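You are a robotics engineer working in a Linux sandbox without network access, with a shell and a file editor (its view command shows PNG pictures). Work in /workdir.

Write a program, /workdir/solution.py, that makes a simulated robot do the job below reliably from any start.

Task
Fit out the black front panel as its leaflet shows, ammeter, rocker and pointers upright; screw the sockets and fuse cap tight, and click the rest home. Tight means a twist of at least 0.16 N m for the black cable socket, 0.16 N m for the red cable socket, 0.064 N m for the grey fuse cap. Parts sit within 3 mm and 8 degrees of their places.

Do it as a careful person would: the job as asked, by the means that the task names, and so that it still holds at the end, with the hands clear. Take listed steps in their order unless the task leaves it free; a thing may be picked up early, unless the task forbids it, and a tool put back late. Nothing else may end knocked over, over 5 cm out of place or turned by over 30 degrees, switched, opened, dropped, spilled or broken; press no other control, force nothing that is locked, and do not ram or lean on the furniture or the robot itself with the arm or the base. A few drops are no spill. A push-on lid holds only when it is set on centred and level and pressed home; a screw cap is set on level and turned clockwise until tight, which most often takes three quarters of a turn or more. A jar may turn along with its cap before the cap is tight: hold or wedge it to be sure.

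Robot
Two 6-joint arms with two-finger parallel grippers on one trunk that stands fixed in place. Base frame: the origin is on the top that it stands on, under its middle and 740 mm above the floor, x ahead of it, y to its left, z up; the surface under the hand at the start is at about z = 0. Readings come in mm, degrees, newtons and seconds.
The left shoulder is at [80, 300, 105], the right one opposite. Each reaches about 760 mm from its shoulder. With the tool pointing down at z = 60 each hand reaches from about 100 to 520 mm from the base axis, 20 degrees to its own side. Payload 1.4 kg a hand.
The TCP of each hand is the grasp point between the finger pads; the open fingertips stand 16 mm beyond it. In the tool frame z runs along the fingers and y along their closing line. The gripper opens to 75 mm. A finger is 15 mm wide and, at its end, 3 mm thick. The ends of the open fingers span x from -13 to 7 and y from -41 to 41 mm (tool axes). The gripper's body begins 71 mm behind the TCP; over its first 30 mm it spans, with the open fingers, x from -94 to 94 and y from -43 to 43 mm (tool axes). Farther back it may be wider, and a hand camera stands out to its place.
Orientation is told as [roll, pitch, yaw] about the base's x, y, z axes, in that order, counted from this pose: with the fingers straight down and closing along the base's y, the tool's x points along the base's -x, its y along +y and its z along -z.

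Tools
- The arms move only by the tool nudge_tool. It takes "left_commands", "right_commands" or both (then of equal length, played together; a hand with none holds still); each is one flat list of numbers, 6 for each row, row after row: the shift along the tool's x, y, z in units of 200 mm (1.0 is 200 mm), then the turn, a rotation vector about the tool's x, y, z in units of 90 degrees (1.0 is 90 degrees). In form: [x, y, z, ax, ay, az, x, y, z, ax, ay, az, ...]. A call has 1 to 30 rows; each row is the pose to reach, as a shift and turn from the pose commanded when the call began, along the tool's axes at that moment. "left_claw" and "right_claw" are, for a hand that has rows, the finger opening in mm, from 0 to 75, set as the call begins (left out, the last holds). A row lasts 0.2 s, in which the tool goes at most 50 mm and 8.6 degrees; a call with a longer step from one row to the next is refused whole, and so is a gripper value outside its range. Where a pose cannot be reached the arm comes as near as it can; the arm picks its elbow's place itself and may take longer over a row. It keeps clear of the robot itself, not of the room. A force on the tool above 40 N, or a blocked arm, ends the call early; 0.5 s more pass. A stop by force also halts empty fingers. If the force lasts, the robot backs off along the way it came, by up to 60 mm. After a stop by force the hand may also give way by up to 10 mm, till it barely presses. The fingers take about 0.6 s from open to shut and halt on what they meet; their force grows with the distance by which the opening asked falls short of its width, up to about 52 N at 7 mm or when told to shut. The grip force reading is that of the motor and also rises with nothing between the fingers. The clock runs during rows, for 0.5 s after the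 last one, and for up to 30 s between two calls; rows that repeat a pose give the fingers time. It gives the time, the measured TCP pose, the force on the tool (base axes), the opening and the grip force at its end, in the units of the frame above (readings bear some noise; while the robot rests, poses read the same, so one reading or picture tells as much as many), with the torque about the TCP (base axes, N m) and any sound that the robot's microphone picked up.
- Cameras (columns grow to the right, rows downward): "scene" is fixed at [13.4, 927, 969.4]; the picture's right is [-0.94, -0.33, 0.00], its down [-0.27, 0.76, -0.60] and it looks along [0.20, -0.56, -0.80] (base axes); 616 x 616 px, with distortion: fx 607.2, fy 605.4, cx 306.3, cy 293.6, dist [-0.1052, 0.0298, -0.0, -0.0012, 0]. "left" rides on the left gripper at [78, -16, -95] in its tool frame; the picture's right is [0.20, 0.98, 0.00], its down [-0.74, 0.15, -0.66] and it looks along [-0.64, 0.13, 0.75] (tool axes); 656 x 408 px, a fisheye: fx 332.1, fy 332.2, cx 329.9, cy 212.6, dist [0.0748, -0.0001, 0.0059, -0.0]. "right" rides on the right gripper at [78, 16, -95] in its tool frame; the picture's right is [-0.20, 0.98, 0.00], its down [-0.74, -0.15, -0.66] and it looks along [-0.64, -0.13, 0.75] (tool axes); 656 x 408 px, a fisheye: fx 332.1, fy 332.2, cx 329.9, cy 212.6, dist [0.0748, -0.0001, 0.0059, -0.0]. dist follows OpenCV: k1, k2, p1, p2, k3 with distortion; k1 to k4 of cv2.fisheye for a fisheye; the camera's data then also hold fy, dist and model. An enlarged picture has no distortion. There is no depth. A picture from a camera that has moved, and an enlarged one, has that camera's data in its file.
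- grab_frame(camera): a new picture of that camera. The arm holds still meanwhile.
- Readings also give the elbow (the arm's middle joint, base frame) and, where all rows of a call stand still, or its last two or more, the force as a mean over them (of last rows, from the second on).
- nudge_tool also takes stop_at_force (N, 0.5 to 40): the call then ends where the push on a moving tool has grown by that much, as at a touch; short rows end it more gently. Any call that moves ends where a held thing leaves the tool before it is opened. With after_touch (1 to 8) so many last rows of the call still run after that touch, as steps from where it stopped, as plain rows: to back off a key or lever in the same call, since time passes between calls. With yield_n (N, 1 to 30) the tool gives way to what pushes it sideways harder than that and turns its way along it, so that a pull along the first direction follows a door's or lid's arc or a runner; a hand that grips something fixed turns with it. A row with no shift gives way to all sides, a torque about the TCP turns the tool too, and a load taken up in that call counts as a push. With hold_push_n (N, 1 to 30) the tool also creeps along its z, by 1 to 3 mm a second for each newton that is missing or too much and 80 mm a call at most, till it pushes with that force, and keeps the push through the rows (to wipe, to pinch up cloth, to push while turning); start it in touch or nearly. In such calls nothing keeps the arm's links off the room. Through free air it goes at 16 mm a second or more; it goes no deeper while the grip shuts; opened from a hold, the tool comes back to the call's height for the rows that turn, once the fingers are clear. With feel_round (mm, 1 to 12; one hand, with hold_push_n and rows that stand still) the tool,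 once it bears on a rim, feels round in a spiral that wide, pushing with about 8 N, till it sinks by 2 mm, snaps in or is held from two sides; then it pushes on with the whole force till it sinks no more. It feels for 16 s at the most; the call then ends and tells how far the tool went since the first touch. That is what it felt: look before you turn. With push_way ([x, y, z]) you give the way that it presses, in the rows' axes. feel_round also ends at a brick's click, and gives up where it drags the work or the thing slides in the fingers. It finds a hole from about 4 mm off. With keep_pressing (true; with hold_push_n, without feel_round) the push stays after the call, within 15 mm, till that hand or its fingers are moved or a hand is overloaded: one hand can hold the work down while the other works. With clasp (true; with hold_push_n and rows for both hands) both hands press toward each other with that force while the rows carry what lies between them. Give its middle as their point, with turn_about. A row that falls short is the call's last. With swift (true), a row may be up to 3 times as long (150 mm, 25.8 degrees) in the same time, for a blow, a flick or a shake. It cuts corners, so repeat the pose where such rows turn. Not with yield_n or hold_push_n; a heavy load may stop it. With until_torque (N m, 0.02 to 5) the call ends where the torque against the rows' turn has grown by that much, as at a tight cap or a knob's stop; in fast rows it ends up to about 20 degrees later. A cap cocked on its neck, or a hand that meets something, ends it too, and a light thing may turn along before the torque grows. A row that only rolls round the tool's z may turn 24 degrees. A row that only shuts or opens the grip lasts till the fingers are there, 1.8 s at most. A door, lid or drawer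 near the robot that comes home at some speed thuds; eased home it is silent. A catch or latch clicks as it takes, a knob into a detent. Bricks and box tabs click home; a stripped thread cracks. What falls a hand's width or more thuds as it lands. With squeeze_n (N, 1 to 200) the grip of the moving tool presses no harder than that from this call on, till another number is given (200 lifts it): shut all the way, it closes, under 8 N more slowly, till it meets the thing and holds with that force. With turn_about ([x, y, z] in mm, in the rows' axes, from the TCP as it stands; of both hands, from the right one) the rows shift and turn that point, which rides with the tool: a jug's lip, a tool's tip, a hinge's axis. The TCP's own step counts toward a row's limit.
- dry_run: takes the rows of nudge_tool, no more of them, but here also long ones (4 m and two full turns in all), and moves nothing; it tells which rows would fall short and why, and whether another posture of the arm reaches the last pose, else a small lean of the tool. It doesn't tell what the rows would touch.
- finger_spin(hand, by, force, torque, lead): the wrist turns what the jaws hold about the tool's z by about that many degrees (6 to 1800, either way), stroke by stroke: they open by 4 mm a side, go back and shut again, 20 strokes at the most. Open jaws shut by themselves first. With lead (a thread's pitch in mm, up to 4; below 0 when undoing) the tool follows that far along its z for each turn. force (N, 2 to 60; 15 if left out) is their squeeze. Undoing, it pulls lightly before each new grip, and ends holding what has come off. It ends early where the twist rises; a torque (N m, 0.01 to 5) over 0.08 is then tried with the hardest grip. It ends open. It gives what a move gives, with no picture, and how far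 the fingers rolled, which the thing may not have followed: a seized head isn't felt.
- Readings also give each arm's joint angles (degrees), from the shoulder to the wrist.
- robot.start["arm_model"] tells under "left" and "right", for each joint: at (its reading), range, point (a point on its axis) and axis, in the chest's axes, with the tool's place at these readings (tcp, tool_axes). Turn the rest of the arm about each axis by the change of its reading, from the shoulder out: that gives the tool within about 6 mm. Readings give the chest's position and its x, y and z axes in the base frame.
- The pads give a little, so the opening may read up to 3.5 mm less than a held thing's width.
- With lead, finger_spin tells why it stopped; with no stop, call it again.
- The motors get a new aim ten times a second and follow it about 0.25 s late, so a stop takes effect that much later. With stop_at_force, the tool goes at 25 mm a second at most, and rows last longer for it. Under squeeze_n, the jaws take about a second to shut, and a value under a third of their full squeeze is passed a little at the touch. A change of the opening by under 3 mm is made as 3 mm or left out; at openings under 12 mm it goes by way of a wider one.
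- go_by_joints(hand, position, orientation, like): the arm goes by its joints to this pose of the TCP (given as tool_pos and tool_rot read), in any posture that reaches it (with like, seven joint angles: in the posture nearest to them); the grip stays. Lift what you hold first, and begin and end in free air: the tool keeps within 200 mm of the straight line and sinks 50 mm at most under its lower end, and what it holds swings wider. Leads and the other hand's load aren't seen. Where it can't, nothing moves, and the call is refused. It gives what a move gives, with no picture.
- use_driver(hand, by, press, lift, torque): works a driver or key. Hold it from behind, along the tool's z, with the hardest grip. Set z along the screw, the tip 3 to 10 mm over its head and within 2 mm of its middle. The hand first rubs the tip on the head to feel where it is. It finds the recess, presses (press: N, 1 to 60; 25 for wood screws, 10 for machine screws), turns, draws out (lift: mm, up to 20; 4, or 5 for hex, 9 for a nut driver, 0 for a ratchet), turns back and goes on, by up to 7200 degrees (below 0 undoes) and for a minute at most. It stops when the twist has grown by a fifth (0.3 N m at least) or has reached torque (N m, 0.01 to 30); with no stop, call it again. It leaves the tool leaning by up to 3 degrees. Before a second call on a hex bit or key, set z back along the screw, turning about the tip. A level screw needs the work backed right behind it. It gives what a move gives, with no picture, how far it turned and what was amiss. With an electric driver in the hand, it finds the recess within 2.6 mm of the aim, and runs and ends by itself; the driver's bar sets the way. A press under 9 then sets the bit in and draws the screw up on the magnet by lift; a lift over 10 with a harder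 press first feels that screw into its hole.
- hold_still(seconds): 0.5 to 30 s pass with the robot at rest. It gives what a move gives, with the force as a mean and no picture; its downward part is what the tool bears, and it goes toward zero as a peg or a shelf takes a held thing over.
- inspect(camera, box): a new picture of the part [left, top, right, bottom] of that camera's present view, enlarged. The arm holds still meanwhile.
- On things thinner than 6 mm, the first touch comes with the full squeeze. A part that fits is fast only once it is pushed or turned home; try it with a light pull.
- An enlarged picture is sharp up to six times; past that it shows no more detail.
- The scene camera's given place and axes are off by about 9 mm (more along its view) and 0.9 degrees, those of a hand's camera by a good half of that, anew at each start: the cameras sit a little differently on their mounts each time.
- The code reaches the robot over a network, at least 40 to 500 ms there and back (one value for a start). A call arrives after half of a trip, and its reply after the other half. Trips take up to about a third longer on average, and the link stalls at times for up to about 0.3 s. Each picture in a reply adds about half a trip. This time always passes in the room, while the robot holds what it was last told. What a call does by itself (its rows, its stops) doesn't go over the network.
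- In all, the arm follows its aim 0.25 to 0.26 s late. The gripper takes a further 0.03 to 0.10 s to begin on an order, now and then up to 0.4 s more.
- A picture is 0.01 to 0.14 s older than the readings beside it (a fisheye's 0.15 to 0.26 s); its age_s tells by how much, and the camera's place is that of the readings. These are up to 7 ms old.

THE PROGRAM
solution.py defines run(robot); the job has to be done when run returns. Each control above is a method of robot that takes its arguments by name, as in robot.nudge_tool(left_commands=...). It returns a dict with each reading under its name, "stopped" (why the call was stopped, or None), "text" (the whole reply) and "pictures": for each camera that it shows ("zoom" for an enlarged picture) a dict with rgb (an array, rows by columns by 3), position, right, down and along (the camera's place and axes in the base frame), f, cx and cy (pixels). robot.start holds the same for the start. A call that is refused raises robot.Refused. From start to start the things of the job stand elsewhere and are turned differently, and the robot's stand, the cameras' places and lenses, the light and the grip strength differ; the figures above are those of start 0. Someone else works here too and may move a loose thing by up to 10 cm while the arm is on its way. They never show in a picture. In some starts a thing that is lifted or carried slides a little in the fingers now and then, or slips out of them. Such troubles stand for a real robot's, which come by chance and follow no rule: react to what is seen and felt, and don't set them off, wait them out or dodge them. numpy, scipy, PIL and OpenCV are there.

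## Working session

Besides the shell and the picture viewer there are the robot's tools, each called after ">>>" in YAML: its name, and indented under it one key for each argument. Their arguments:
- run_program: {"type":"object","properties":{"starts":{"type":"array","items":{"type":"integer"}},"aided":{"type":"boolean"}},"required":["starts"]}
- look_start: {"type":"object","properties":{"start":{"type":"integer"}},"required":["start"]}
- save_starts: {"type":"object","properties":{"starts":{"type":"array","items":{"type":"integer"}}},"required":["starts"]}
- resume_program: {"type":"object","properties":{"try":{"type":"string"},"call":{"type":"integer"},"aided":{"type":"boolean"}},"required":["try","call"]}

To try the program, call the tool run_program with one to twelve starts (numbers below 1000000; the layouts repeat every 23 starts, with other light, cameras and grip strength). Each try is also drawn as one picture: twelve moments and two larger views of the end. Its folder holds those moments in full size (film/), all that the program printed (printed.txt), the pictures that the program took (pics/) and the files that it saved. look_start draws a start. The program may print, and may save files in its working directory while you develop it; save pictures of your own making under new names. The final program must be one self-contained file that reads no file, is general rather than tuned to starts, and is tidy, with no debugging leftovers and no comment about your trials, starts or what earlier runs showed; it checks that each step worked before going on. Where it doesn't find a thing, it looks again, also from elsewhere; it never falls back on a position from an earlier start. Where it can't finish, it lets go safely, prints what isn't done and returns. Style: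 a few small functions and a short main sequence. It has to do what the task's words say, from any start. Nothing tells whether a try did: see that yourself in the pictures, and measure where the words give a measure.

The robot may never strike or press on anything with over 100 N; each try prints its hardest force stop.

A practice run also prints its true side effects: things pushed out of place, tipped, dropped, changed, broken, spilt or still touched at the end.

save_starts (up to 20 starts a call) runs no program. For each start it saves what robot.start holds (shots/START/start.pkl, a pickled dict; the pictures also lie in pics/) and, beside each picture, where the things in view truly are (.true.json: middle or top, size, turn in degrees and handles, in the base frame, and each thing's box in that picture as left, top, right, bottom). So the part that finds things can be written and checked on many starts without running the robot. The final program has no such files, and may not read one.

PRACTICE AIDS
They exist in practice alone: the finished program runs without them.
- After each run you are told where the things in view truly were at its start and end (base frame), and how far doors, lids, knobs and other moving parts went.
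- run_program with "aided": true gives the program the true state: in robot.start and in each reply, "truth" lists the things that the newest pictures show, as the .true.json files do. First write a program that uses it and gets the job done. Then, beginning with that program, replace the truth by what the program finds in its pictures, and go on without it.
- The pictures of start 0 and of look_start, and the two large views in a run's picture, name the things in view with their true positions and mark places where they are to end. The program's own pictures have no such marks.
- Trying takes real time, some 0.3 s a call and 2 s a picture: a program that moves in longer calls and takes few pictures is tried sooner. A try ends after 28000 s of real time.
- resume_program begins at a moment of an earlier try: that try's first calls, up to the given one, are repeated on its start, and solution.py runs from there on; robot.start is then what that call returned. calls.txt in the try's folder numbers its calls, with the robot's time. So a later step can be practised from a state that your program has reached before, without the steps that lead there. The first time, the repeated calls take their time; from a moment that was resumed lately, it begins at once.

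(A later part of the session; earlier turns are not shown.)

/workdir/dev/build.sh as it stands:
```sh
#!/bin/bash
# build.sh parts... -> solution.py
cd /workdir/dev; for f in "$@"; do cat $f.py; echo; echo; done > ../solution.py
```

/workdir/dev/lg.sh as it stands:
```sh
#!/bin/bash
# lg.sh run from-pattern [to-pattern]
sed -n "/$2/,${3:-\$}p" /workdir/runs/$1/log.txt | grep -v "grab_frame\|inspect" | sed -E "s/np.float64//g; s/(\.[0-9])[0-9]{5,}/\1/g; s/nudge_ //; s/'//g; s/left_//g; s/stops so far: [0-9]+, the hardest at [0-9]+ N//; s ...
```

```bash
cd /workdir; dev/build.sh geo kin vis models parts match arm panel bench plan job tail e12; python3 -c "import solution"
```

```text
(no output)
```

>>> run_program:
  starts: [0,1,2,4,8,10,11,12,13,19,20,21]
  aided: true

```text
start 0: the program crashed; ended at 564 s after 342 calls; force stops 0; side effects: none; picture: runs/026_start0/film.png
truly, at the start (base frame, mm): panel fuse middle [250.0, 160.0, 19.0], turned 104.0 degrees; ammeter middle [388.0, 633.0, 18.0], turned -103.0 degrees; mains rocker middle [363.0, 223.0, 17.0], turned -92.0 degrees; green lamp lens middle [132.0, 339.0, 8.0], turned 52.0 degrees; yellow lamp lens middle [454.0, 132.0, 8.0], turned 40.0 degrees; black cable socket middle [409.0, 738.0, 17.0], turned -79.0 degrees; red cable socket middle [100.0, 463.0, 17.0], turned 90.0 degrees; grey fuse cap middle [166.0, 605.0, 10.0], turned -132.0 degrees; red pointer knob middle [278.0, 700.0, 11.0], turned -130.0 degrees; blue pointer knob middle [426.0, 283.0, 11.0], turned -34.0 degrees; red scrap tray middle [300.0, -340.0, 15.0], turned -90.0 degrees; red guard knob middle [220.0, -235.0, 9.0], turned 180.0 degrees; panel leaflet middle [568.0, 458.0, 133.0], turned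 -93.0 degrees; drive leaflet middle [579.0, -125.0, 133.0], turned -90.0 degrees; worn drive roller middle [410.0, 45.0, 6.0], turned -90.0 degrees; yellow roller knob middle [340.0, 45.0, 9.0], turned 180.0 degrees
truly, at the end (base frame, mm): panel fuse middle [250.0, 160.0, 19.0], turned 104.0 degrees; ammeter middle [393.0, 495.0, 46.0], turned -90.0 degrees; mains rocker middle [327.0, 388.0, 49.0], turned -90.0 degrees; green lamp lens middle [132.0, 339.0, 8.0], turned 52.0 degrees; yellow lamp lens middle [397.0, 386.0, 53.0], turned 75.0 degrees; black cable socket middle [409.0, 738.0, 17.0], turned -79.0 degrees; red cable socket middle [100.0, 463.0, 17.0], turned 90.0 degrees; grey fuse cap middle [166.0, 605.0, 10.0], turned -132.0 degrees; red pointer knob middle [278.0, 700.0, 11.0], turned -130.0 degrees; blue pointer knob middle [426.0, 283.0, 11.0], turned -34.0 degrees; red scrap tray middle [300.0, -340.0, 15.0], turned -90.0 degrees; red guard knob middle [220.0, -235.0, 9.0], turned 180.0 degrees; drive leaflet middle [579.0, -125.0, 133.0], turned -90.0 degrees; clear roller guard middle [215.0, -115.0, 6.0], turned -90.0 degrees; panel leaflet middle [568.0, 458.0, 133.0], turned -93.0 degrees; worn drive roller middle [410.0, 45.0, 6.0], turned -90.0 degrees
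rocker: the rocker is not fast
green lens: stopped in row 18 (left hand): the arm was blocked (arm near the robot's body); the commanded pose is now the measured one
green lens: there is no room to take the green lens
green lens: there is no room to take the green lens
green lens: there is no room to take the green lens
green lens: stopped in row 18 (left hand): the arm was blocked (arm near the robot's body); the commanded pose is now the measured one
green lens: there is no room to take the green lens
green lens: there is no room to take the green lens
black socket: the hand is held up
Traceback (most recent call last):
  File "solution.py", line 1690, in run
    arm.travel(downward(FOOT + (240, 0, 70), 0), left_claw=75)
    ~~~~~~~~~~^^^^^^^^^^^^^^^^^^^^^^^^^^^^^^^^^^^^^^^^^^^^^^^^
  File "solution.py", line 727, in travel
    across = map(tool_at, np.linspace(start, end, int(abs(end - start).max() / 5) + 2))
                                                  ~~~^^^^^^^^^^^^^^^^^^^^^^^^^^^^
ValueError: cannot convert float NaN to integer

start 1: the program ran to its end; ended at 1701 s after 1208 calls; force stops 0; side effects: none; picture: runs/026_start1/film.png
truly, at the start (base frame, mm): panel fuse middle [132.0, 107.0, 19.0], turned -100.0 degrees; ammeter middle [375.0, 546.0, 18.0], turned 172.0 degrees; mains rocker middle [397.0, 155.0, 12.0], turned 123.0 degrees; green lamp lens middle [128.0, 370.0, 8.0], turned 124.0 degrees; yellow lamp lens middle [240.0, 89.0, 8.0], turned -149.0 degrees; black cable socket middle [129.0, 505.0, 17.0], turned 13.0 degrees; grey fuse cap middle [102.0, 656.0, 10.0], turned 63.0 degrees; red pointer knob middle [346.0, 629.0, 11.0], turned -118.0 degrees; drive leaflet middle [529.0, -175.0, 133.0],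 turned -90.0 degrees; red scrap tray middle [250.0, -390.0, 15.0], turned -90.0 degrees; panel leaflet middle [525.0, 500.0, 133.0], turned -90.0 degrees; red guard knob middle [170.0, -285.0, 9.0], turned 180.0 degrees; clear roller guard middle [165.0, -165.0, 6.0], turned -90.0 degrees; worn drive roller middle [360.0, -5.0, 6.0], turned -90.0 degrees; yellow roller knob middle [290.0, -5.0, 9.0], turned 180.0 degrees; new drive roller middle [200.0, -5.0, 6.0], turned -65.0 degrees
truly, at the end (base frame, mm): ammeter middle [343.0, 445.0, 46.0], turned -90.0 degrees; mains rocker middle [277.0, 338.0, 49.0], turned -91.0 degrees; green lamp lens middle [128.0, 370.0, 8.0], turned 124.0 degrees; yellow lamp lens middle [347.0, 336.0, 53.0], turned -74.0 degrees; black cable socket middle [200.0, 460.0, 51.0], turned -7.0 degrees; red cable socket middle [200.0, 340.0, 51.0], turned -73.0 degrees; grey fuse cap middle [200.0, 400.0, 68.0], turned 84.0 degrees; red pointer knob middle [273.0, 454.0, 63.0], turned -90.0 degrees; blue pointer knob middle [273.0, 396.0, 63.0], turned -97.0 degrees; drive leaflet middle [529.0, -175.0, 133.0], turned -90.0 degrees; red scrap tray middle [250.0, -390.0, 15.0], turned -90.0 degrees; red guard knob middle [170.0, -285.0, 9.0], turned 180.0 degrees; clear roller guard middle [165.0, -165.0, 6.0], turned -90.0 degrees; panel leaflet middle [525.0, 500.0, 133.0], turned -90.0 degrees; worn drive roller middle [360.0, -5.0, 6.0], turned -90.0 degrees; new drive roller middle [200.0, -5.0, 6.0], turned -65.0 degrees
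rocker: the rocker is not fast
rocker: the rocker is not fast
green lens: there is no room to take the green lens
green lens: there is no room to take the green lens
green lens: there is no room to take the green lens
green lens: there is no room to take the green lens
green lens: there is no room to take the green lens
green lens: there is no room to take the green lens
green lens: there is no room to take the green lens
black socket: the black socket is not fast
red socket: the red socket is not fast
red socket: stopped in row 29 (left hand): the held thing left the tool; the commanded pose is now the measured one
red socket: stopped in row 14 (left hand): the held thing left the tool; the commanded pose is now the measured one
red socket: stopped in row 29 (left hand): the held thing left the tool; the commanded pose is now the measured one
red socket: stopped in row 24 (left hand): the held thing left the tool; the commanded pose is now the measured one
red socket: stopped in row 26 (left hand): the held thing left the tool; the commanded pose is now the measured one
red socket: stopped in row 29 (left hand): the held thing left the tool; the commanded pose is now the measured one
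fuse cap: stopped in row 23 (left hand): the held thing left the tool; the commanded pose is now the measured one

start 2: the program ran to its end; ended at 1691 s after 868 calls; force stops 0; side effects: none; picture: runs/026_start2/film.png
truly, at the start (base frame, mm): panel fuse middle [161.0, 247.0, 19.0], turned -8.0 degrees; ammeter middle [459.0, 660.0, 18.0], turned -153.0 degrees; mains rocker middle [337.0, 152.0, 12.0], turned 53.0 degrees; green lamp lens middle [235.0, 505.0, 8.0], turned 95.0 degrees; yellow lamp lens middle [557.0, 190.0, 8.0], turned -82.0 degrees; black cable socket middle [306.0, 660.0, 17.0], turned 7.0 degrees; red cable socket middle [426.0, 265.0, 17.0], turned 126.0 degrees; grey fuse cap middle [181.0, 567.0, 10.0], turned -44.0 degrees; red pointer knob middle [356.0, 542.0, 11.0], turned 81.0 degrees; blue pointer knob middle [177.0, 397.0, 11.0], turned -151.0 degrees; red scrap tray middle [350.0, -390.0, 15.0], turned -90.0 degrees; red guard knob middle [270.0, -285.0, 9.0], turned 180.0 degrees; clear roller guard middle [265.0, -165.0, 6.0], turned -90.0 degrees; drive leaflet middle [629.0, -175.0, 133.0], turned -90.0 degrees; yellow roller knob middle [390.0, -5.0, 9.0], turned 180.0 degrees; worn drive roller middle [460.0, -5.0, 6.0], turned -90.0 degrees
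truly, at the end (base frame, mm): ammeter middle [443.0, 445.0, 46.0], turned -90.0 degrees; mains rocker middle [377.0, 338.0, 49.0], turned -90.0 degrees; green lamp lens middle [447.0, 378.0, 53.0], turned -74.0 degrees; yellow lamp lens middle [447.0, 336.0, 53.0], turned 75.0 degrees; black cable socket middle [300.0, 460.0, 51.0], turned 9.0 degrees; red cable socket middle [300.0, 340.0, 51.0], turned -86.0 degrees; grey fuse cap middle [300.0, 400.0, 68.0], turned -18.0 degrees; red pointer knob middle [373.0, 454.0, 63.0], turned -89.0 degrees; blue pointer knob middle [373.0, 396.0, 63.0], turned -92.0 degrees; red scrap tray middle [350.0, -390.0, 15.0], turned -90.0 degrees; red guard knob middle [270.0, -285.0, 9.0], turned 180.0 degrees; clear roller guard middle [265.0, -165.0, 6.0], turned -90.0 degrees; drive leaflet middle [629.0, -175.0, 133.0], turned -90.0 degrees; yellow roller knob middle [390.0, -5.0, 9.0], turned 180.0 degrees; worn drive roller middle [460.0, -5.0, 6.0], turned -90.0 degrees; new drive roller middle [300.0, -5.0, 6.0], turned -65.0 degrees
ammeter: stopped in row 4 (left hand): the held thing left the tool; the commanded pose is now the measured one
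yellow lens: the yellow lens is not where it was
yellow lens: the yellow lens is not where it was
yellow lens: the yellow lens is not where it was
yellow lens: the yellow lens is not where it was
yellow lens: the yellow lens is not where it was
yellow lens: the yellow lens is not where it was
black socket: stopped in row 28 (left hand): the held thing left the tool; the commanded pose is now the measured one
black socket: stopped in row 15 (left hand): the held thing left the tool; the commanded pose is now the measured one
red socket: stopped in row 24 (left hand): the held thing left the tool; the commanded pose is now the measured one
fuse cap: the fuse cap is not fast

start 4: the program ran to its end; ended at 2025 s after 1057 calls; force stops 0; side effects: none; picture: runs/026_start4/film.png
truly, at the start (base frame, mm): panel fuse middle [508.0, 76.0, 19.0], turned 142.0 degrees; ammeter middle [391.0, 502.0, 18.0], turned -99.0 degrees; mains rocker middle [425.0, 218.0, 17.0], turned 105.0 degrees; green lamp lens middle [572.0, 80.0, 8.0], turned 132.0 degrees; yellow lamp lens middle [425.0, 81.0, 8.0], turned 38.0 degrees; black cable socket middle [445.0, 615.0, 17.0], turned 146.0 degrees; red cable socket middle [252.0, 122.0, 17.0], turned 89.0 degrees; grey fuse cap middle [198.0, 365.0, 10.0], turned -109.0 degrees; red pointer knob middle [231.0, 499.0, 11.0], turned -20.0 degrees; blue pointer knob middle [237.0, 200.0, 11.0], turned 25.0 degrees; red guard knob middle [270.0, -335.0, 9.0], turned 180.0 degrees; red scrap tray middle [350.0, -440.0, 15.0], turned -90.0 degrees; clear roller guard middle [265.0, -215.0, 6.0], turned -90.0 degrees; drive leaflet middle [629.0, -225.0, 133.0], turned -90.0 degrees; yellow roller knob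 middle [390.0, -55.0, 9.0], turned 180.0 degrees; worn drive roller middle [460.0, -55.0, 6.0], turned -90.0 degrees
truly, at the end (base frame, mm): ammeter middle [443.0, 395.0, 46.0], turned -90.0 degrees; mains rocker middle [377.0, 288.0, 49.0], turned -90.0 degrees; green lamp lens middle [447.0, 328.0, 53.0], turned -60.0 degrees; yellow lamp lens middle [447.0, 286.0, 53.0], turned -149.0 degrees; black cable socket middle [300.0, 410.0, 51.0], turned -141.0 degrees; red cable socket middle [300.0, 290.0, 51.0], turned 3.0 degrees; grey fuse cap middle [300.0, 350.0, 68.0], turned 115.0 degrees; red pointer knob middle [373.0, 404.0, 63.0], turned -89.0 degrees; blue pointer knob middle [373.0, 346.0, 63.0], turned -90.0 degrees; red guard knob middle [270.0, -335.0, 9.0], turned 180.0 degrees; red scrap tray middle [350.0, -440.0, 15.0], turned -90.0 degrees; clear roller guard middle [265.0, -215.0, 6.0], turned -90.0 degrees; drive leaflet middle [629.0, -225.0, 133.0], turned -90.0 degrees; yellow roller knob middle [390.0, -55.0, 9.0], turned 180.0 degrees; worn drive roller middle [460.0, -55.0, 6.0], turned -90.0 degrees; new drive roller middle [300.0, -55.0, 6.0], turned -65.0 degrees
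ammeter: stopped in row 4 (left hand): the held thing left the tool; the commanded pose is now the measured one
yellow lens: the yellow lens is not where it was
yellow lens: the yellow lens did not go in
black socket: stopped in row 5 (left hand): the held thing left the tool; the commanded pose is now the measured one
black socket: stopped in row 5 (left hand): the held thing left the tool; the commanded pose is now the measured one
black socket: stopped in row 4 (left hand): the held thing left the tool; the commanded pose is now the measured one
red socket: stopped in row 12 (left hand): the held thing left the tool; the commanded pose is now the measured one
fuse cap: the fuse cap is not fast

start 8: the program ran to its end; ended at 1785 s after 840 calls; force stops 0; side effects: none; picture: runs/026_start8/film.png
truly, at the start (base frame, mm): panel fuse middle [458.0, 63.0, 19.0], turned 156.0 degrees; ammeter middle [315.0, 441.0, 18.0], turned -176.0 degrees; mains rocker middle [380.0, -15.0, 12.0], turned -166.0 degrees; green lamp lens middle [178.0, 100.0, 8.0], turned 131.0 degrees; yellow lamp lens middle [367.0, 167.0, 8.0], turned 161.0 degrees; black cable socket middle [217.0, 256.0, 17.0], turned 36.0 degrees; red cable socket middle [595.0, 26.0, 17.0], turned -66.0 degrees; grey fuse cap middle [213.0, 394.0, 10.0], turned -83.0 degrees; red pointer knob middle [213.0, 481.0, 11.0], turned 169.0 degrees; blue pointer knob middle [503.0, 13.0, 11.0], turned -162.0 degrees; clear roller guard middle [265.0, -265.0, 6.0], turned -90.0 degrees; red guard knob middle [270.0, -385.0, 9.0], turned 180.0 degrees; yellow roller knob middle [390.0, -105.0, 9.0], turned 180.0 degrees; drive leaflet middle [629.0, -275.0, 133.0], turned -90.0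 degrees; red scrap tray middle [350.0, -490.0, 15.0], turned -90.0 degrees; worn drive roller middle [460.0, -105.0, 6.0], turned -90.0 degrees
truly, at the end (base frame, mm): ammeter middle [443.0, 345.0, 46.0], turned -90.0 degrees; mains rocker middle [377.0, 238.0, 49.0], turned -91.0 degrees; green lamp lens middle [447.0, 278.0, 53.0], turned 61.0 degrees; yellow lamp lens middle [447.0, 236.0, 53.0], turned -143.0 degrees; black cable socket middle [300.0, 360.0, 51.0], turned 143.0 degrees; red cable socket middle [300.0, 240.0, 51.0], turned -150.0 degrees; grey fuse cap middle [300.0, 300.0, 68.0], turned -100.0 degrees; red pointer knob middle [373.0, 354.0, 63.0], turned -91.0 degrees; blue pointer knob middle [373.0, 296.0, 63.0], turned -89.0 degrees; clear roller guard middle [265.0, -265.0, 6.0], turned -90.0 degrees; red guard knob middle [270.0, -385.0, 9.0], turned 180.0 degrees; yellow roller knob middle [390.0, -105.0, 9.0], turned 180.0 degrees; drive leaflet middle [629.0, -275.0, 133.0], turned -90.0 degrees; red scrap tray middle [350.0, -490.0, 15.0], turned -90.0 degrees; worn drive roller middle [460.0, -105.0, 6.0], turned -90.0 degrees; new drive roller middle [300.0, -105.0, 6.0], turned -65.0 degrees
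black socket: stopped in row 15 (left hand): the held thing left the tool; the commanded pose is now the measured one
black socket: stopped in row 28 (left hand): the held thing left the tool; the commanded pose is now the measured one
red socket: stopped in row 29 (left hand): the held thing left the tool; the commanded pose is now the measured one
red socket: stopped in row 15 (left hand): the held thing left the tool; the commanded pose is now the measured one

start 10: the program crashed; ended at 258 s after 128 calls; force stops 0; side effects: none; picture: runs/026_start10/film.png
truly, at the start (base frame, mm): panel fuse middle [235.0, 288.0, 19.0], turned 71.0 degrees; ammeter middle [437.0, 456.0, 18.0], turned 142.0 degrees; mains rocker middle [465.0, 89.0, 12.0], turned 31.0 degrees; green lamp lens middle [588.0, 80.0, 8.0], turned -167.0 degrees; yellow lamp lens middle [373.0, 173.0, 8.0], turned -27.0 degrees; black cable socket middle [357.0, 490.0, 17.0], turned -139.0 degrees; red cable socket middle [91.0, 86.0, 17.0], turned -171.0 degrees; grey fuse cap middle [146.0, 440.0, 10.0], turned 58.0 degrees; red pointer knob middle [159.0, 510.0, 11.0], turned 25.0 degrees; blue pointer knob middle [214.0, 173.0, 11.0], turned 96.0 degrees; clear roller guard middle [265.0, -265.0, 6.0], turned -90.0 degrees; red guard knob middle [270.0, -385.0, 9.0], turned 180.0 degrees; panel leaflet middle [619.0, 348.0, 133.0], turned -89.0 degrees; yellow roller knob middle [390.0, -105.0, 9.0], turned 180.0 degrees; drive leaflet middle [629.0, -275.0, 133.0], turned -90.0 degrees; red scrap tray middle [350.0, -490.0, 15.0], turned -90.0 degrees
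truly, at the end (base frame, mm): panel fuse middle [235.0, 288.0, 19.0], turned 71.0 degrees; ammeter middle [443.0, 345.0, 46.0], turned -90.0 degrees; mains rocker middle [377.0, 238.0, 49.0], turned -90.0 degrees; green lamp lens middle [588.0, 80.0, 8.0], turned -167.0 degrees; yellow lamp lens middle [373.0, 173.0, 8.0], turned -27.0 degrees; black cable socket middle [357.0, 490.0, 17.0], turned -139.0 degrees; red cable socket middle [91.0, 86.0, 17.0], turned -171.0 degrees; grey fuse cap middle [146.0, 440.0, 10.0], turned 58.0 degrees; red pointer knob middle [159.0, 510.0, 11.0], turned 25.0 degrees; blue pointer knob middle [214.0, 173.0, 11.0], turned 96.0 degrees; clear roller guard middle [265.0, -265.0, 6.0], turned -90.0 degrees; red guard knob middle [270.0, -385.0, 9.0], turned 180.0 degrees; worn drive roller middle [460.0, -105.0, 6.0], turned -90.0 degrees; yellow roller knob middle [390.0, -105.0, 9.0], turned 180.0 degrees; drive leaflet middle [629.0, -275.0, 133.0], turned -90.0 degrees; red scrap tray middle [350.0, -490.0, 15.0], turned -90.0 degrees
green lens: the hand is held up
Traceback (most recent call last):
  File "solution.py", line 1690, in run
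    arm.travel(downward(FOOT + (240, 0, 70), 0), left_claw=75)
    ~~~~~~~~~~^^^^^^^^^^^^^^^^^^^^^^^^^^^^^^^^^^^^^^^^^^^^^^^^
  File "solution.py", line 727, in travel
    across = map(tool_at, np.linspace(start, end, int(abs(end - start).max() / 5) + 2))
                                                  ~~~^^^^^^^^^^^^^^^^^^^^^^^^^^^^
ValueError: cannot convert float NaN to integer

start 11: the program ran to its end; ended at 1783 s after 843 calls; force stops 0; side effects: none; picture: runs/026_start11/film.png
truly, at the start (base frame, mm): panel fuse middle [460.0, 171.0, 19.0], turned -82.0 degrees; ammeter middle [406.0, 647.0, 18.0], turned -41.0 degrees; mains rocker middle [521.0, 185.0, 17.0], turned -88.0 degrees; green lamp lens middle [336.0, 251.0, 8.0], turned 156.0 degrees; yellow lamp lens middle [385.0, 322.0, 8.0], turned -18.0 degrees; black cable socket middle [147.0, 468.0, 17.0], turned -29.0 degrees; red cable socket middle [256.0, 271.0, 17.0], turned 0.0 degrees; grey fuse cap middle [498.0, 662.0, 10.0], turned -161.0 degrees; red pointer knob middle [225.0, 361.0, 11.0], turned 110.0 degrees; blue pointer knob middle [486.0, 229.0, 11.0], turned -79.0 degrees; red scrap tray middle [350.0, -340.0, 15.0], turned -90.0 degrees; red guard knob middle [270.0, -235.0, 9.0], turned 180.0 degrees; clear roller guard middle [265.0, -115.0, 6.0], turned -90.0 degrees; yellow roller knob middle [390.0, 45.0, 9.0], turned 180.0 degrees; panel leaflet middle [629.0, 465.0, 133.0], turned -90.0 degrees; worn drive roller middle [460.0, 45.0, 6.0], turned -90.0 degrees
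truly, at the end (base frame, mm): ammeter middle [443.0, 495.0, 46.0], turned -90.0 degrees; mains rocker middle [377.0, 388.0, 49.0], turned -90.0 degrees; green lamp lens middle [447.0, 428.0, 53.0], turned 74.0 degrees; yellow lamp lens middle [314.0, 346.0, 20.0], turned -163.0 degrees; black cable socket middle [300.0, 510.0, 51.0], turned -171.0 degrees; red cable socket middle [300.0, 390.0, 51.0], turned 31.0 degrees; grey fuse cap middle [300.0, 450.0, 68.0], turned 77.0 degrees; red pointer knob middle [373.0, 504.0, 63.0], turned -91.0 degrees; blue pointer knob middle [373.0, 446.0, 63.0], turned -91.0 degrees; red scrap tray middle [350.0, -340.0, 15.0], turned -90.0 degrees; red guard knob middle [270.0, -235.0, 9.0], turned 180.0 degrees; clear roller guard middle [265.0, -115.0, 6.0], turned -90.0 degrees; drive leaflet middle [629.0, -125.0, 133.0], turned -90.0 degrees; new drive roller middle [300.0, 45.0, 6.0], turned -65.0 degrees; worn drive roller middle [460.0, 45.0, 6.0], turned -90.0 degrees; panel leaflet middle [629.0, 465.0, 133.0], turned -90.0 degrees
yellow lens: stopped in row 3 (left hand): the held thing left the tool; the commanded pose is now the measured one
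yellow lens: the yellow lens is not to be found
black socket: stopped in row 29 (left hand): the held thing left the tool; the commanded pose is now the measured one
fuse cap: the fuse cap is not fast
fuse cap: stopped in row 19 (left hand): the held thing left the tool; the commanded pose is now the measured one

start 12: the program ran to its end; ended at 1474 s after 706 calls; force stops 0; side effects: none; picture: runs/026_start12/film.png
truly, at the start (base frame, mm): panel fuse middle [487.0, 524.0, 19.0], turned 47.0 degrees; ammeter middle [455.0, 608.0, 18.0], turned -50.0 degrees; mains rocker middle [508.0, 102.0, 12.0], turned -163.0 degrees; green lamp lens middle [226.0, 260.0, 8.0], turned 166.0 degrees; yellow lamp lens middle [290.0, 119.0, 8.0], turned -161.0 degrees; black cable socket middle [194.0, 343.0, 17.0], turned -135.0 degrees; red cable socket middle [491.0, 166.0, 17.0], turned 121.0 degrees; grey fuse cap middle [249.0, 660.0, 10.0], turned -123.0 degrees; red pointer knob middle [372.0, 611.0, 11.0], turned 29.0 degrees; blue pointer knob middle [132.0, 184.0, 11.0], turned -106.0 degrees; red scrap tray middle [350.0, -390.0, 15.0], turned -90.0 degrees; red guard knob middle [270.0, -285.0, 9.0], turned 180.0 degrees; clear roller guard middle [265.0, -165.0, 6.0], turned -90.0 degrees; drive leaflet middle [629.0, -175.0, 133.0], turned -90.0 degrees; yellow roller knob middle [390.0, -5.0, 9.0], turned 180.0 degrees; worn drive roller middle [460.0, -5.0, 6.0], turned -90.0 degrees
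truly, at the end (base frame, mm): ammeter middle [443.0, 445.0, 46.0], turned -90.0 degrees; mains rocker middle [377.0, 338.0, 49.0], turned -91.0 degrees; green lamp lens middle [447.0, 378.0, 53.0], turned -150.0 degrees; yellow lamp lens middle [447.0, 336.0, 53.0], turned 151.0 degrees; black cable socket middle [300.0, 460.0, 51.0], turned 152.0 degrees; red cable socket middle [300.0, 340.0, 51.0], turned -47.0 degrees; grey fuse cap middle [300.0, 400.0, 68.0], turned -172.0 degrees; red pointer knob middle [373.0, 454.0, 63.0], turned -90.0 degrees; blue pointer knob middle [373.0, 396.0, 63.0], turned -93.0 degrees; red scrap tray middle [350.0, -390.0, 15.0], turned -90.0 degrees; red guard knob middle [270.0, -285.0, 9.0], turned 180.0 degrees; clear roller guard middle [265.0, -165.0, 6.0], turned -90.0 degrees; drive leaflet middle [629.0, -175.0, 133.0], turned -90.0 degrees; yellow roller knob middle [390.0, -5.0, 9.0], turned 180.0 degrees; worn drive roller middle [460.0, -5.0, 6.0], turned -90.0 degrees; new drive roller middle [300.0, -5.0, 6.0], turned -65.0 degrees
rocker: the rocker is not fast
black socket: stopped in row 17 (left hand): the held thing left the tool; the commanded pose is now the measured one
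black socket: stopped in row 29 (left hand): the held thing left the tool; the commanded pose is now the measured one

start 13: the program ran to its end; ended at 1460 s after 824 calls; force stops 0; side effects: none; picture: runs/026_start13/film.png
truly, at the start (base frame, mm): panel fuse middle [398.0, 124.0, 19.0], turned -167.0 degrees; ammeter middle [356.0, 640.0, 18.0], turned 57.0 degrees; mains rocker middle [454.0, 259.0, 12.0], turned 143.0 degrees; green lamp lens middle [205.0, 334.0, 8.0], turned 94.0 degrees; yellow lamp lens middle [220.0, 466.0, 8.0], turned 55.0 degrees; black cable socket middle [259.0, 580.0, 17.0], turned -178.0 degrees; red cable socket middle [168.0, 222.0, 17.0], turned 102.0 degrees; grey fuse cap middle [387.0, 551.0, 10.0], turned -118.0 degrees; red pointer knob middle [332.0, 534.0, 11.0], turned 75.0 degrees; blue pointer knob middle [262.0, 193.0, 11.0], turned -135.0 degrees; red scrap tray middle [350.0, -390.0, 15.0], turned -90.0 degrees; red guard knob middle [270.0, -285.0, 9.0], turned 180.0 degrees; clear roller guard middle [265.0, -165.0, 6.0], turned -90.0 degrees; drive leaflet middle [629.0, -175.0, 133.0], turned -90.0 degrees; yellow roller knob middle [390.0, -5.0, 9.0], turned 180.0 degrees; worn drive roller middle [460.0, -5.0, 6.0], turned -90.0 degrees
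truly, at the end (base frame, mm): ammeter middle [443.0, 445.0, 46.0], turned -90.0 degrees; mains rocker middle [377.0, 338.0, 49.0], turned -90.0 degrees; green lamp lens middle [447.0, 378.0, 53.0], turned 104.0 degrees; yellow lamp lens middle [447.0, 336.0, 53.0], turned 76.0 degrees; black cable socket middle [300.0, 460.0, 51.0], turned 14.0 degrees; red cable socket middle [300.0, 340.0, 51.0], turned 102.0 degrees; grey fuse cap middle [300.0, 400.0, 68.0], turned 15.0 degrees; red pointer knob middle [373.0, 454.0, 63.0], turned -89.0 degrees; blue pointer knob middle [373.0, 396.0, 63.0], turned -89.0 degrees; red scrap tray middle [350.0, -390.0, 15.0], turned -90.0 degrees; red guard knob middle [270.0, -285.0, 9.0], turned 180.0 degrees; clear roller guard middle [265.0, -165.0, 6.0], turned -90.0 degrees; drive leaflet middle [629.0, -175.0, 133.0], turned -90.0 degrees; yellow roller knob middle [390.0, -5.0, 9.0], turned 180.0 degrees; panel leaflet middle [606.0, 420.0, 133.0], turned -88.0 degrees; worn drive roller middle [460.0, -5.0, 6.0], turned -90.0 degrees
rocker: the rocker is not fast
yellow lens: the yellow lens did not go in
black socket: the black socket is not where it was
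black socket: stopped in row 29 (left hand): the held thing left the tool; the commanded pose is now the measured one
red socket: stopped in row 12 (left hand): the held thing left the tool; the commanded pose is now the measured one
fuse cap: stopped in row 17 (left hand): the held thing left the tool; the commanded pose is now the measured one

start 19: the program ran to its end; ended at 1919 s after 942 calls; force stops 0; side effects: none; picture: runs/026_start19/film.png
truly, at the start (base frame, mm): panel fuse middle [478.0, 211.0, 19.0], turned -51.0 degrees; ammeter middle [383.0, 631.0, 18.0], turned -96.0 degrees; mains rocker middle [373.0, 142.0, 12.0], turned 64.0 degrees; green lamp lens middle [444.0, 155.0, 8.0], turned 115.0 degrees; yellow lamp lens middle [485.0, 566.0, 8.0], turned 70.0 degrees; black cable socket middle [150.0, 333.0, 17.0], turned -102.0 degrees; red cable socket middle [174.0, 435.0, 17.0], turned 42.0 degrees; grey fuse cap middle [218.0, 576.0, 10.0], turned -144.0 degrees; red pointer knob middle [277.0, 656.0, 11.0], turned -79.0 degrees; blue pointer knob middle [187.0, 273.0, 11.0], turned 89.0 degrees; red scrap tray middle [350.0, -390.0, 15.0], turned -90.0 degrees; red guard knob middle [270.0, -285.0, 9.0], turned 180.0 degrees; clear roller guard middle [265.0, -165.0, 6.0], turned -90.0 degrees; drive leaflet middle [629.0, -175.0, 133.0], turned -90.0 degrees; yellow roller knob middle [390.0, -5.0, 9.0], turned 180.0 degrees; worn drive roller middle [460.0, -5.0, 6.0], turned -90.0 degrees
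truly, at the end (base frame, mm): ammeter middle [443.0, 445.0, 46.0], turned -90.0 degrees; mains rocker middle [377.0, 338.0, 49.0], turned -90.0 degrees; green lamp lens middle [447.0, 378.0, 53.0], turned -164.0 degrees; yellow lamp lens middle [447.0, 336.0, 53.0], turned -61.0 degrees; black cable socket middle [300.0, 460.0, 51.0], turned 58.0 degrees; red cable socket middle [300.0, 340.0, 51.0], turned -136.0 degrees; grey fuse cap middle [300.0, 400.0, 68.0], turned 102.0 degrees; red pointer knob middle [373.0, 454.0, 63.0], turned -90.0 degrees; blue pointer knob middle [373.0, 396.0, 63.0], turned -92.0 degrees; red scrap tray middle [350.0, -390.0, 15.0], turned -90.0 degrees; red guard knob middle [270.0, -285.0, 9.0], turned 180.0 degrees; clear roller guard middle [265.0, -165.0, 6.0], turned -90.0 degrees; drive leaflet middle [629.0, -175.0, 133.0], turned -90.0 degrees; yellow roller knob middle [390.0, -5.0, 9.0], turned 180.0 degrees; worn drive roller middle [460.0, -5.0, 6.0], turned -90.0 degrees; new drive roller middle [300.0, -5.0, 6.0], turned -65.0 degrees
black socket: stopped in row 28 (left hand): the held thing left the tool; the commanded pose is now the measured one
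red socket: the red socket is not fast
fuse cap: the fuse cap did not go in
fuse cap: the fuse cap did not go in
fuse cap: stopped in row 16 (left hand): the held thing left the tool; the commanded pose is now the measured one
fuse cap: stopped in row 29 (left hand): the held thing left the tool; the commanded pose is now the measured one
fuse cap: the fuse cap is not fast
fuse cap: stopped in row 29 (left hand): the held thing left the tool; the commanded pose is now the measured one

start 20: the program ran to its end; ended at 1949 s after 1033 calls; force stops 0; side effects: none; picture: runs/026_start20/film.png
truly, at the start (base frame, mm): panel fuse middle [233.0, 577.0, 19.0], turned 125.0 degrees; ammeter middle [449.0, 603.0, 18.0], turned -72.0 degrees; mains rocker middle [523.0, 108.0, 12.0], turned -154.0 degrees; green lamp lens middle [322.0, 126.0, 8.0], turned 134.0 degrees; yellow lamp lens middle [348.0, 266.0, 8.0], turned 23.0 degrees; black cable socket middle [262.0, 220.0, 17.0], turned 168.0 degrees; red cable socket middle [144.0, 179.0, 17.0], turned -169.0 degrees; grey fuse cap middle [325.0, 658.0, 10.0], turned -174.0 degrees; red pointer knob middle [295.0, 607.0, 11.0], turned 171.0 degrees; blue pointer knob middle [172.0, 433.0, 11.0], turned -173.0 degrees; red scrap tray middle [350.0, -390.0, 15.0], turned -90.0 degrees; red guard knob middle [270.0, -285.0, 9.0], turned 180.0 degrees; clear roller guard middle [265.0, -165.0, 6.0], turned -90.0 degrees; panel leaflet middle [609.0, 374.0, 133.0], turned -91.0 degrees; drive leaflet middle [629.0, -175.0, 133.0], turned -90.0 degrees; yellow roller knob middle [390.0, -5.0, 9.0], turned 180.0 degrees
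truly, at the end (base frame, mm): ammeter middle [443.0, 445.0, 46.0], turned -90.0 degrees; mains rocker middle [377.0, 338.0, 49.0], turned -89.0 degrees; green lamp lens middle [447.0, 378.0, 53.0], turned -106.0 degrees; yellow lamp lens middle [447.0, 336.0, 53.0], turned -60.0 degrees; black cable socket middle [300.0, 460.0, 51.0], turned -146.0 degrees; red cable socket middle [300.0, 340.0, 51.0], turned -94.0 degrees; grey fuse cap middle [300.0, 400.0, 68.0], turned -46.0 degrees; red pointer knob middle [373.0, 454.0, 63.0], turned -90.0 degrees; blue pointer knob middle [373.0, 396.0, 63.0], turned -89.0 degrees; red scrap tray middle [350.0, -390.0, 15.0], turned -90.0 degrees; red guard knob middle [270.0, -285.0, 9.0], turned 180.0 degrees; clear roller guard middle [265.0, -165.0, 6.0], turned -90.0 degrees; drive leaflet middle [629.0, -175.0, 133.0], turned -90.0 degrees; yellow roller knob middle [390.0, -5.0, 9.0], turned 180.0 degrees; panel leaflet middle [609.0, 374.0, 133.0], turned -91.0 degrees; worn drive roller middle [460.0, -5.0, 6.0], turned -90.0 degrees
black socket: the black socket is not fast
red socket: the red socket is not fast
red knob: the red knob did not go in
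red knob: the red knob did not go in
red knob: the red knob did not go in

start 21: the program ran to its end; ended at 1629 s after 981 calls; force stops 0; side effects: none; picture: runs/026_start21/film.png
truly, at the start (base frame, mm): panel fuse middle [174.0, 149.0, 19.0], turned -2.0 degrees; ammeter middle [424.0, 453.0, 18.0], turned -31.0 degrees; mains rocker middle [437.0, 56.0, 12.0], turned -4.0 degrees; green lamp lens middle [178.0, 215.0, 8.0], turned 145.0 degrees; yellow lamp lens middle [427.0, 105.0, 8.0], turned -109.0 degrees; black cable socket middle [379.0, 528.0, 17.0], turned 165.0 degrees; red cable socket middle [52.0, 141.0, 17.0], turned 10.0 degrees; grey fuse cap middle [246.0, 433.0, 10.0], turned 105.0 degrees; red pointer knob middle [332.0, 414.0, 11.0], turned -43.0 degrees; blue pointer knob middle [115.0, 6.0, 11.0], turned -154.0 degrees; drive leaflet middle [579.0, -325.0, 133.0], turned -90.0 degrees; worn drive roller middle [410.0, -155.0, 6.0], turned -90.0 degrees; yellow roller knob middle [340.0, -155.0, 9.0], turned 180.0 degrees; clear roller guard middle [215.0, -315.0, 6.0], turned -90.0 degrees; new drive roller middle [250.0, -155.0, 6.0], turned -65.0 degrees; red guard knob middle [220.0, -435.0, 9.0], turned 180.0 degrees
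truly, at the end (base frame, mm): ammeter middle [393.0, 295.0, 46.0], turned -90.0 degrees; mains rocker middle [327.0, 188.0, 49.0], turned -89.0 degrees; green lamp lens middle [397.0, 228.0, 53.0], turned -31.0 degrees; yellow lamp lens middle [397.0, 186.0, 53.0], turned -165.0 degrees; black cable socket middle [250.0, 310.0, 51.0], turned -149.0 degrees; red cable socket middle [250.0, 190.0, 51.0], turned -36.0 degrees; grey fuse cap middle [250.0, 250.0, 68.0], turned -22.0 degrees; red pointer knob middle [323.0, 304.0, 63.0], turned -88.0 degrees; blue pointer knob middle [323.0, 246.0, 63.0], turned -89.0 degrees; drive leaflet middle [579.0, -325.0, 133.0], turned -90.0 degrees; worn drive roller middle [410.0, -155.0, 6.0], turned -90.0 degrees; yellow roller knob middle [340.0, -155.0, 9.0], turned 180.0 degrees; clear roller guard middle [215.0, -315.0, 6.0], turned -90.0 degrees; new drive roller middle [250.0, -155.0, 6.0], turned -65.0 degrees; red guard knob middle [220.0, -435.0, 9.0], turned 180.0 degrees; panel leaflet middle [579.0, 265.0, 133.0], turned -90.0 degrees
red socket: the red socket is not fast
red socket: stopped in row 23 (left hand): the held thing left the tool; the commanded pose is now the measured one
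red socket: stopped in row 17 (left hand): the held thing left the tool; the commanded pose is now the measured one
red socket: stopped in row 28 (left hand): the held thing left the tool; the commanded pose is now the measured one
red socket: stopped in row 26 (left hand): the held thing left the tool; the commanded pose is now the measured one
red socket: stopped in row 19 (left hand): the held thing left the tool; the commanded pose is now the measured one
red socket: stopped in row 27 (left hand): the held thing left the tool; the commanded pose is now the measured one
fuse cap: the fuse cap did not go in
fuse cap: stopped in row 28 (left hand): the held thing left the tool; the commanded pose is now the measured one
```

```bash
cd /workdir; dev/lg.sh 026_start21 "===== red socket" "/===== fuse/" | sed -n '/eased/,$p' | cut -c1-150 | head -90
```

```text
eased 0 [ 0.79 1.58 -12.12 0.29 0.02 -0.07]
#381 2 t 752.2 [249.4 183.4 72.7] F [-0.7 -0.3 -2.6] Tz -0.02 w 34.5 32.2 
#382 3 {claw: 46.5} t 753.7 [249.3 183.2 73.4] F [0.3 0.0 -0.5] Tz -0.03 w 46.6 0.1 
#383 5 t 755.6 [248.8 182.9 118.3] F [-0.4 0.3 -0.5] Tz -0.04 w 46.6 0.0 
#384 dry_run every row is in reach
#385 dry_run every row is in reach
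#386 dry_run every row is in reach
#387 dry_run every row is in reach
#388 dry_run every row is in reach
#389 dry_run every row is in reach
#390 dry_run every row is in reach
#391 dry_run every row is in reach
#392 dry_run every row is in reach
#393 dry_run every row is in reach
#394 dry_run every row is in reach
#395 dry_run every row is in reach
#396 dry_run every row is in reach
#397 dry_run every row is in reach
#398 dry_run every row is in reach
#399 dry_run every row is in reach
#400 dry_run every row is in reach
#401 dry_run every row is in reach
#402 dry_run every row is in reach
#403 dry_run every row is in reach
#404 dry_run every row is in reach
#405 dry_run every row is in reach
#406 dry_run every row is in reach
#407 dry_run every row is in reach
#408 dry_run every row is in reach
#409 dry_run every row is in reach
#410 dry_run every row is in reach
#411 dry_run every row is in reach
#412 dry_run every row is in reach
arc 29
#413 26 {claw: 47.4} t 772.5 [247.9 182.8 124.8] F [0.7 -0.8 1.3] Tz -0.01 w 46.6 0.0 
#414 4 t 774.2 [247.6 183.5 95.4] F [-0.1 0.7 -0.2] Tz -0.02 w 46.6 0.0 
#415 3 t 775.7 [246.6 183.9 77.3] F [-0.2 0.4 -0.1] Tz -0.07 w 46.6 0.2 
#416 3 {claw: 0.0 squeeze_n: 40} t 777.6 [248.0 184.2 75.5] F [-1.1 -0.6 0.0] Tz 0.02 w 34.9 32.7 
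#417 29 {until_torque: 0.192} t 785.5 [246.5 180.3 71.1] F [1.6 -1.8 4.9] Tz 0.09 w 34.9 32.1 
stroke 28 False [ 0.22 0.6 2.37 0.12 -0.29 -0.38]
#418 3 t 787.0 [247.2 180.9 71.3] F [-1.1 -1.2 1.8] Tz 0.06 w 34.9 32.6 
#419 3 {claw: 47.4} t 788.6 [247.4 181.1 71.2] F [-1.2 -0.1 0.9] Tz 0.0 w 47.8 0.1 
#420 29 t 795.3 [249.5 185.2 74.3] F [2.2 -1.8 1.4] Tz -0.03 w 47.8 0.0 
#421 2 t 796.6 [247.5 184.1 76.4] F [1.5 -0.8 0.5] Tz -0.01 w 47.8 0.1 
#422 3 {claw: 0.0 squeeze_n: 40} t 799.2 [247.4 183.7 76.6] F [3.3 1.0 0.4] Tz -0.05 w 32.3 32.4 
#423 29 {until_torque: 0.192} t 803.8 [248.8 183.0 72.0] F [0.0 -0.1 1.0] Tz -0.1 w 32.5 32.2 stopped in row 19 (left hand): the torque grew by the am
stroke 16 True [-0.79 0.65 1.04 0.06 -0.32 -1.21]
#424 3 {claw: 0.0 squeeze_n: 200} t 805.2 [248.8 182.8 72.0] F [1.6 1.0 -0.7] Tz -0.04 w 32.1 52.9 
#425 2 t 806.5 [248.8 182.7 71.8] F [-0.8 0.4 1.7] Tz 0.03 w 32.1 52.9 
#426 2 t 807.8 [248.8 182.6 71.8] F [-0.5 -1.3 4.5] Tz 0.08 w 32.1 53.0 
#427 2 t 809.0 [248.8 182.5 71.7] F [0.4 -1.9 5.2] Tz 0.08 w 32.1 53.5 
#428 2 t 810.3 [248.8 182.5 71.6] F [-2.0 -0.1 3.8] Tz 0.04 w 32.1 53.1 
#429 2 t 811.6 [248.7 182.5 71.6] F [-0.6 0.4 3.4] Tz 0.06 w 32.1 53.0 
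#430 2 t 812.8 [248.7 182.5 71.7] F [-1.3 -1.4 3.0] Tz 0.11 w 32.1 52.8 
#431 2 t 814.1 [248.7 182.5 71.6] F [1.6 -1.0 5.3] Tz 0.04 w 32.1 52.9 
#432 2 t 815.3 [248.7 181.8 71.3] F [-0.6 1.8 4.1] Tz 0.1 w 32.1 53.1 
#433 2 t 816.6 [248.8 181.9 71.3] F [-1.1 -0.1 2.4] Tz 0.1 w 32.1 53.0 
#434 2 t 817.8 [248.7 182.0 71.3] F [-0.7 -0.4 2.9] Tz 0.06 w 32.1 53.2 
#435 2 t 819.1 [248.6 181.6 71.3] F [1.5 0.6 3.9] Tz 0.07 w 32.1 53.0 
#436 2 t 820.4 [248.8 181.9 71.3] F [-1.2 -1.1 2.4] Tz 0.06 w 32.1 52.6 
#437 2 t 821.6 [248.7 181.8 71.3] F [-0.5 -0.9 2.7] Tz 0.05 w 32.1 52.7 
#438 2 t 822.9 [248.6 181.5 71.2] F [-0.4 -0.4 2.7] Tz 0.09 w 32.1 53.0 
#439 2 t 824.1 [248.4 181.3 71.2] F [-0.2 0.4 2.8] Tz 0.06 w 32.1 52.7 
#440 2 t 825.5 [248.1 181.2 71.3] F [1.2 1.0 4.3] Tz 0.08 w 32.1 52.9 
#441 2 t 826.7 [248.2 181.5 71.5] F [0.9 1.1 0.3] Tz -0.03 w 32.1 53.2 
#442 3 {claw: 47.4} t 828.4 [248.3 180.9 72.0] F [0.6 -0.1 0.6] Tz -0.05 w 47.3 0.0 
#443 19 t 833.1 [249.0 182.4 77.4] F [2.0 0.5 0.9] Tz -0.09 w 47.3 0.1 
#444 2 t 834.3 [247.5 183.9 76.8] F [0.6 -0.8 -0.2] Tz 0.0 w 47.3 0.0 
#445 3 {claw: 0.0 squeeze_n: 40} t 836.2 [247.8 184.1 76.6] F [0.5 -1.4 1.0] Tz 0.03 w 32.5 35.3 
#446 29 {until_torque: 0.192} t 843.5 [247.7 182.2 71.4] F [0.3 0.9 0.8] Tz -0.09 w 32.5 35.3 stopped in row 23 (left hand): the torque grew by the am
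stroke 21 True [0.33 0.7 1.22 0.05 0.08 1.87]
#447 3 {claw: 0.0 squeeze_n: 200} t 845.0 [247.9 182.2 71.4] F [1.1 -0.3 0.2] Tz -0.01 w 32.3 53.1 
#448 2 t 846.3 [247.8 181.1 71.1] F [-1.2 -0.6 3.8] Tz 0.04 w 32.3 52.9 
#449 2 t 847.6 [247.6 180.7 71.2] F [1.0 0.3 4.1] Tz 0.07 w 32.3 52.9 
#450 2 t 848.8 [247.8 181.1 71.1] F [-1.7 0.2 1.8] Tz 0.06 w 32.3 53.0 
#451 2 t 850.1 [247.5 180.7 71.1] F [-0.1 0.1 3.3] Tz 0.03 w 32.3 53.2 
#452 2 t 851.4 [247.7 180.9 71.1] F [-3.9 0.6 3.6] Tz 0.09 w 32.3 53.2 
#453 2 t 852.6 [247.5 180.7 71.1] F [0.1 0.1 2.9] Tz 0.02 w 32.3 53.2 
#454 2 t 853.9 [247.5 180.5 71.1] F [0.7 1.7 3.1] Tz 0.03 w 32.3 53.1 
#455 2 t 855.1 [247.4 180.6 71.1] F [1.2 1.4 1.9] Tz 0.07 w 32.1 53.3 
#456 2 t 856.4 [247.4 180.4 71.1] F [0.9 1.4 3.0] Tz 0.05 w 32.1 52.9 
#457 2 t 857.7 [247.7 180.8 71.1] F [-0.1 -0.3 4.1] Tz 0.06 w 32.1 53.1 
#458 2 t 859.0 [247.5 180.5 71.1] F [-0.7 1.2 4.1] Tz 0.09 w 32.1 53.3 
#459 2 t 860.2 [247.4 180.4 71.1] F [0.2 0.6 2.8] Tz 0.05 w 32.1 52.9 
#460 2 t 861.5 [247.4 180.4 71.2] F [0.5 1.2 3.8] Tz 0.06 w 32.1 53.1 
#461 2 t 862.8 [247.3 180.3 71.2] F [0.6 -0.1 4.4] Tz 0.06 w 32.1 52.5 
#462 2 t 864.0 [247.3 180.3 71.2] F [1.9 -0.1 4.9] Tz 0.05 w 32.1 53.0 
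#463 2 t 865.3 [247.4 180.5 71.2] F [0.5 0.1 4.1] Tz 0.08 w 32.1 52.6 
#464 3 t 866.8 [247.8 181.3 71.5] F [-1.1 0.7 0.1] Tz -0.02 w 32.1 53.1 
#465 3 {claw: 47.4} t 868.4 [247.6 181.3 71.3] F [0.6 0.0 0.8] Tz -0.01 w 47.3 0.0 
```

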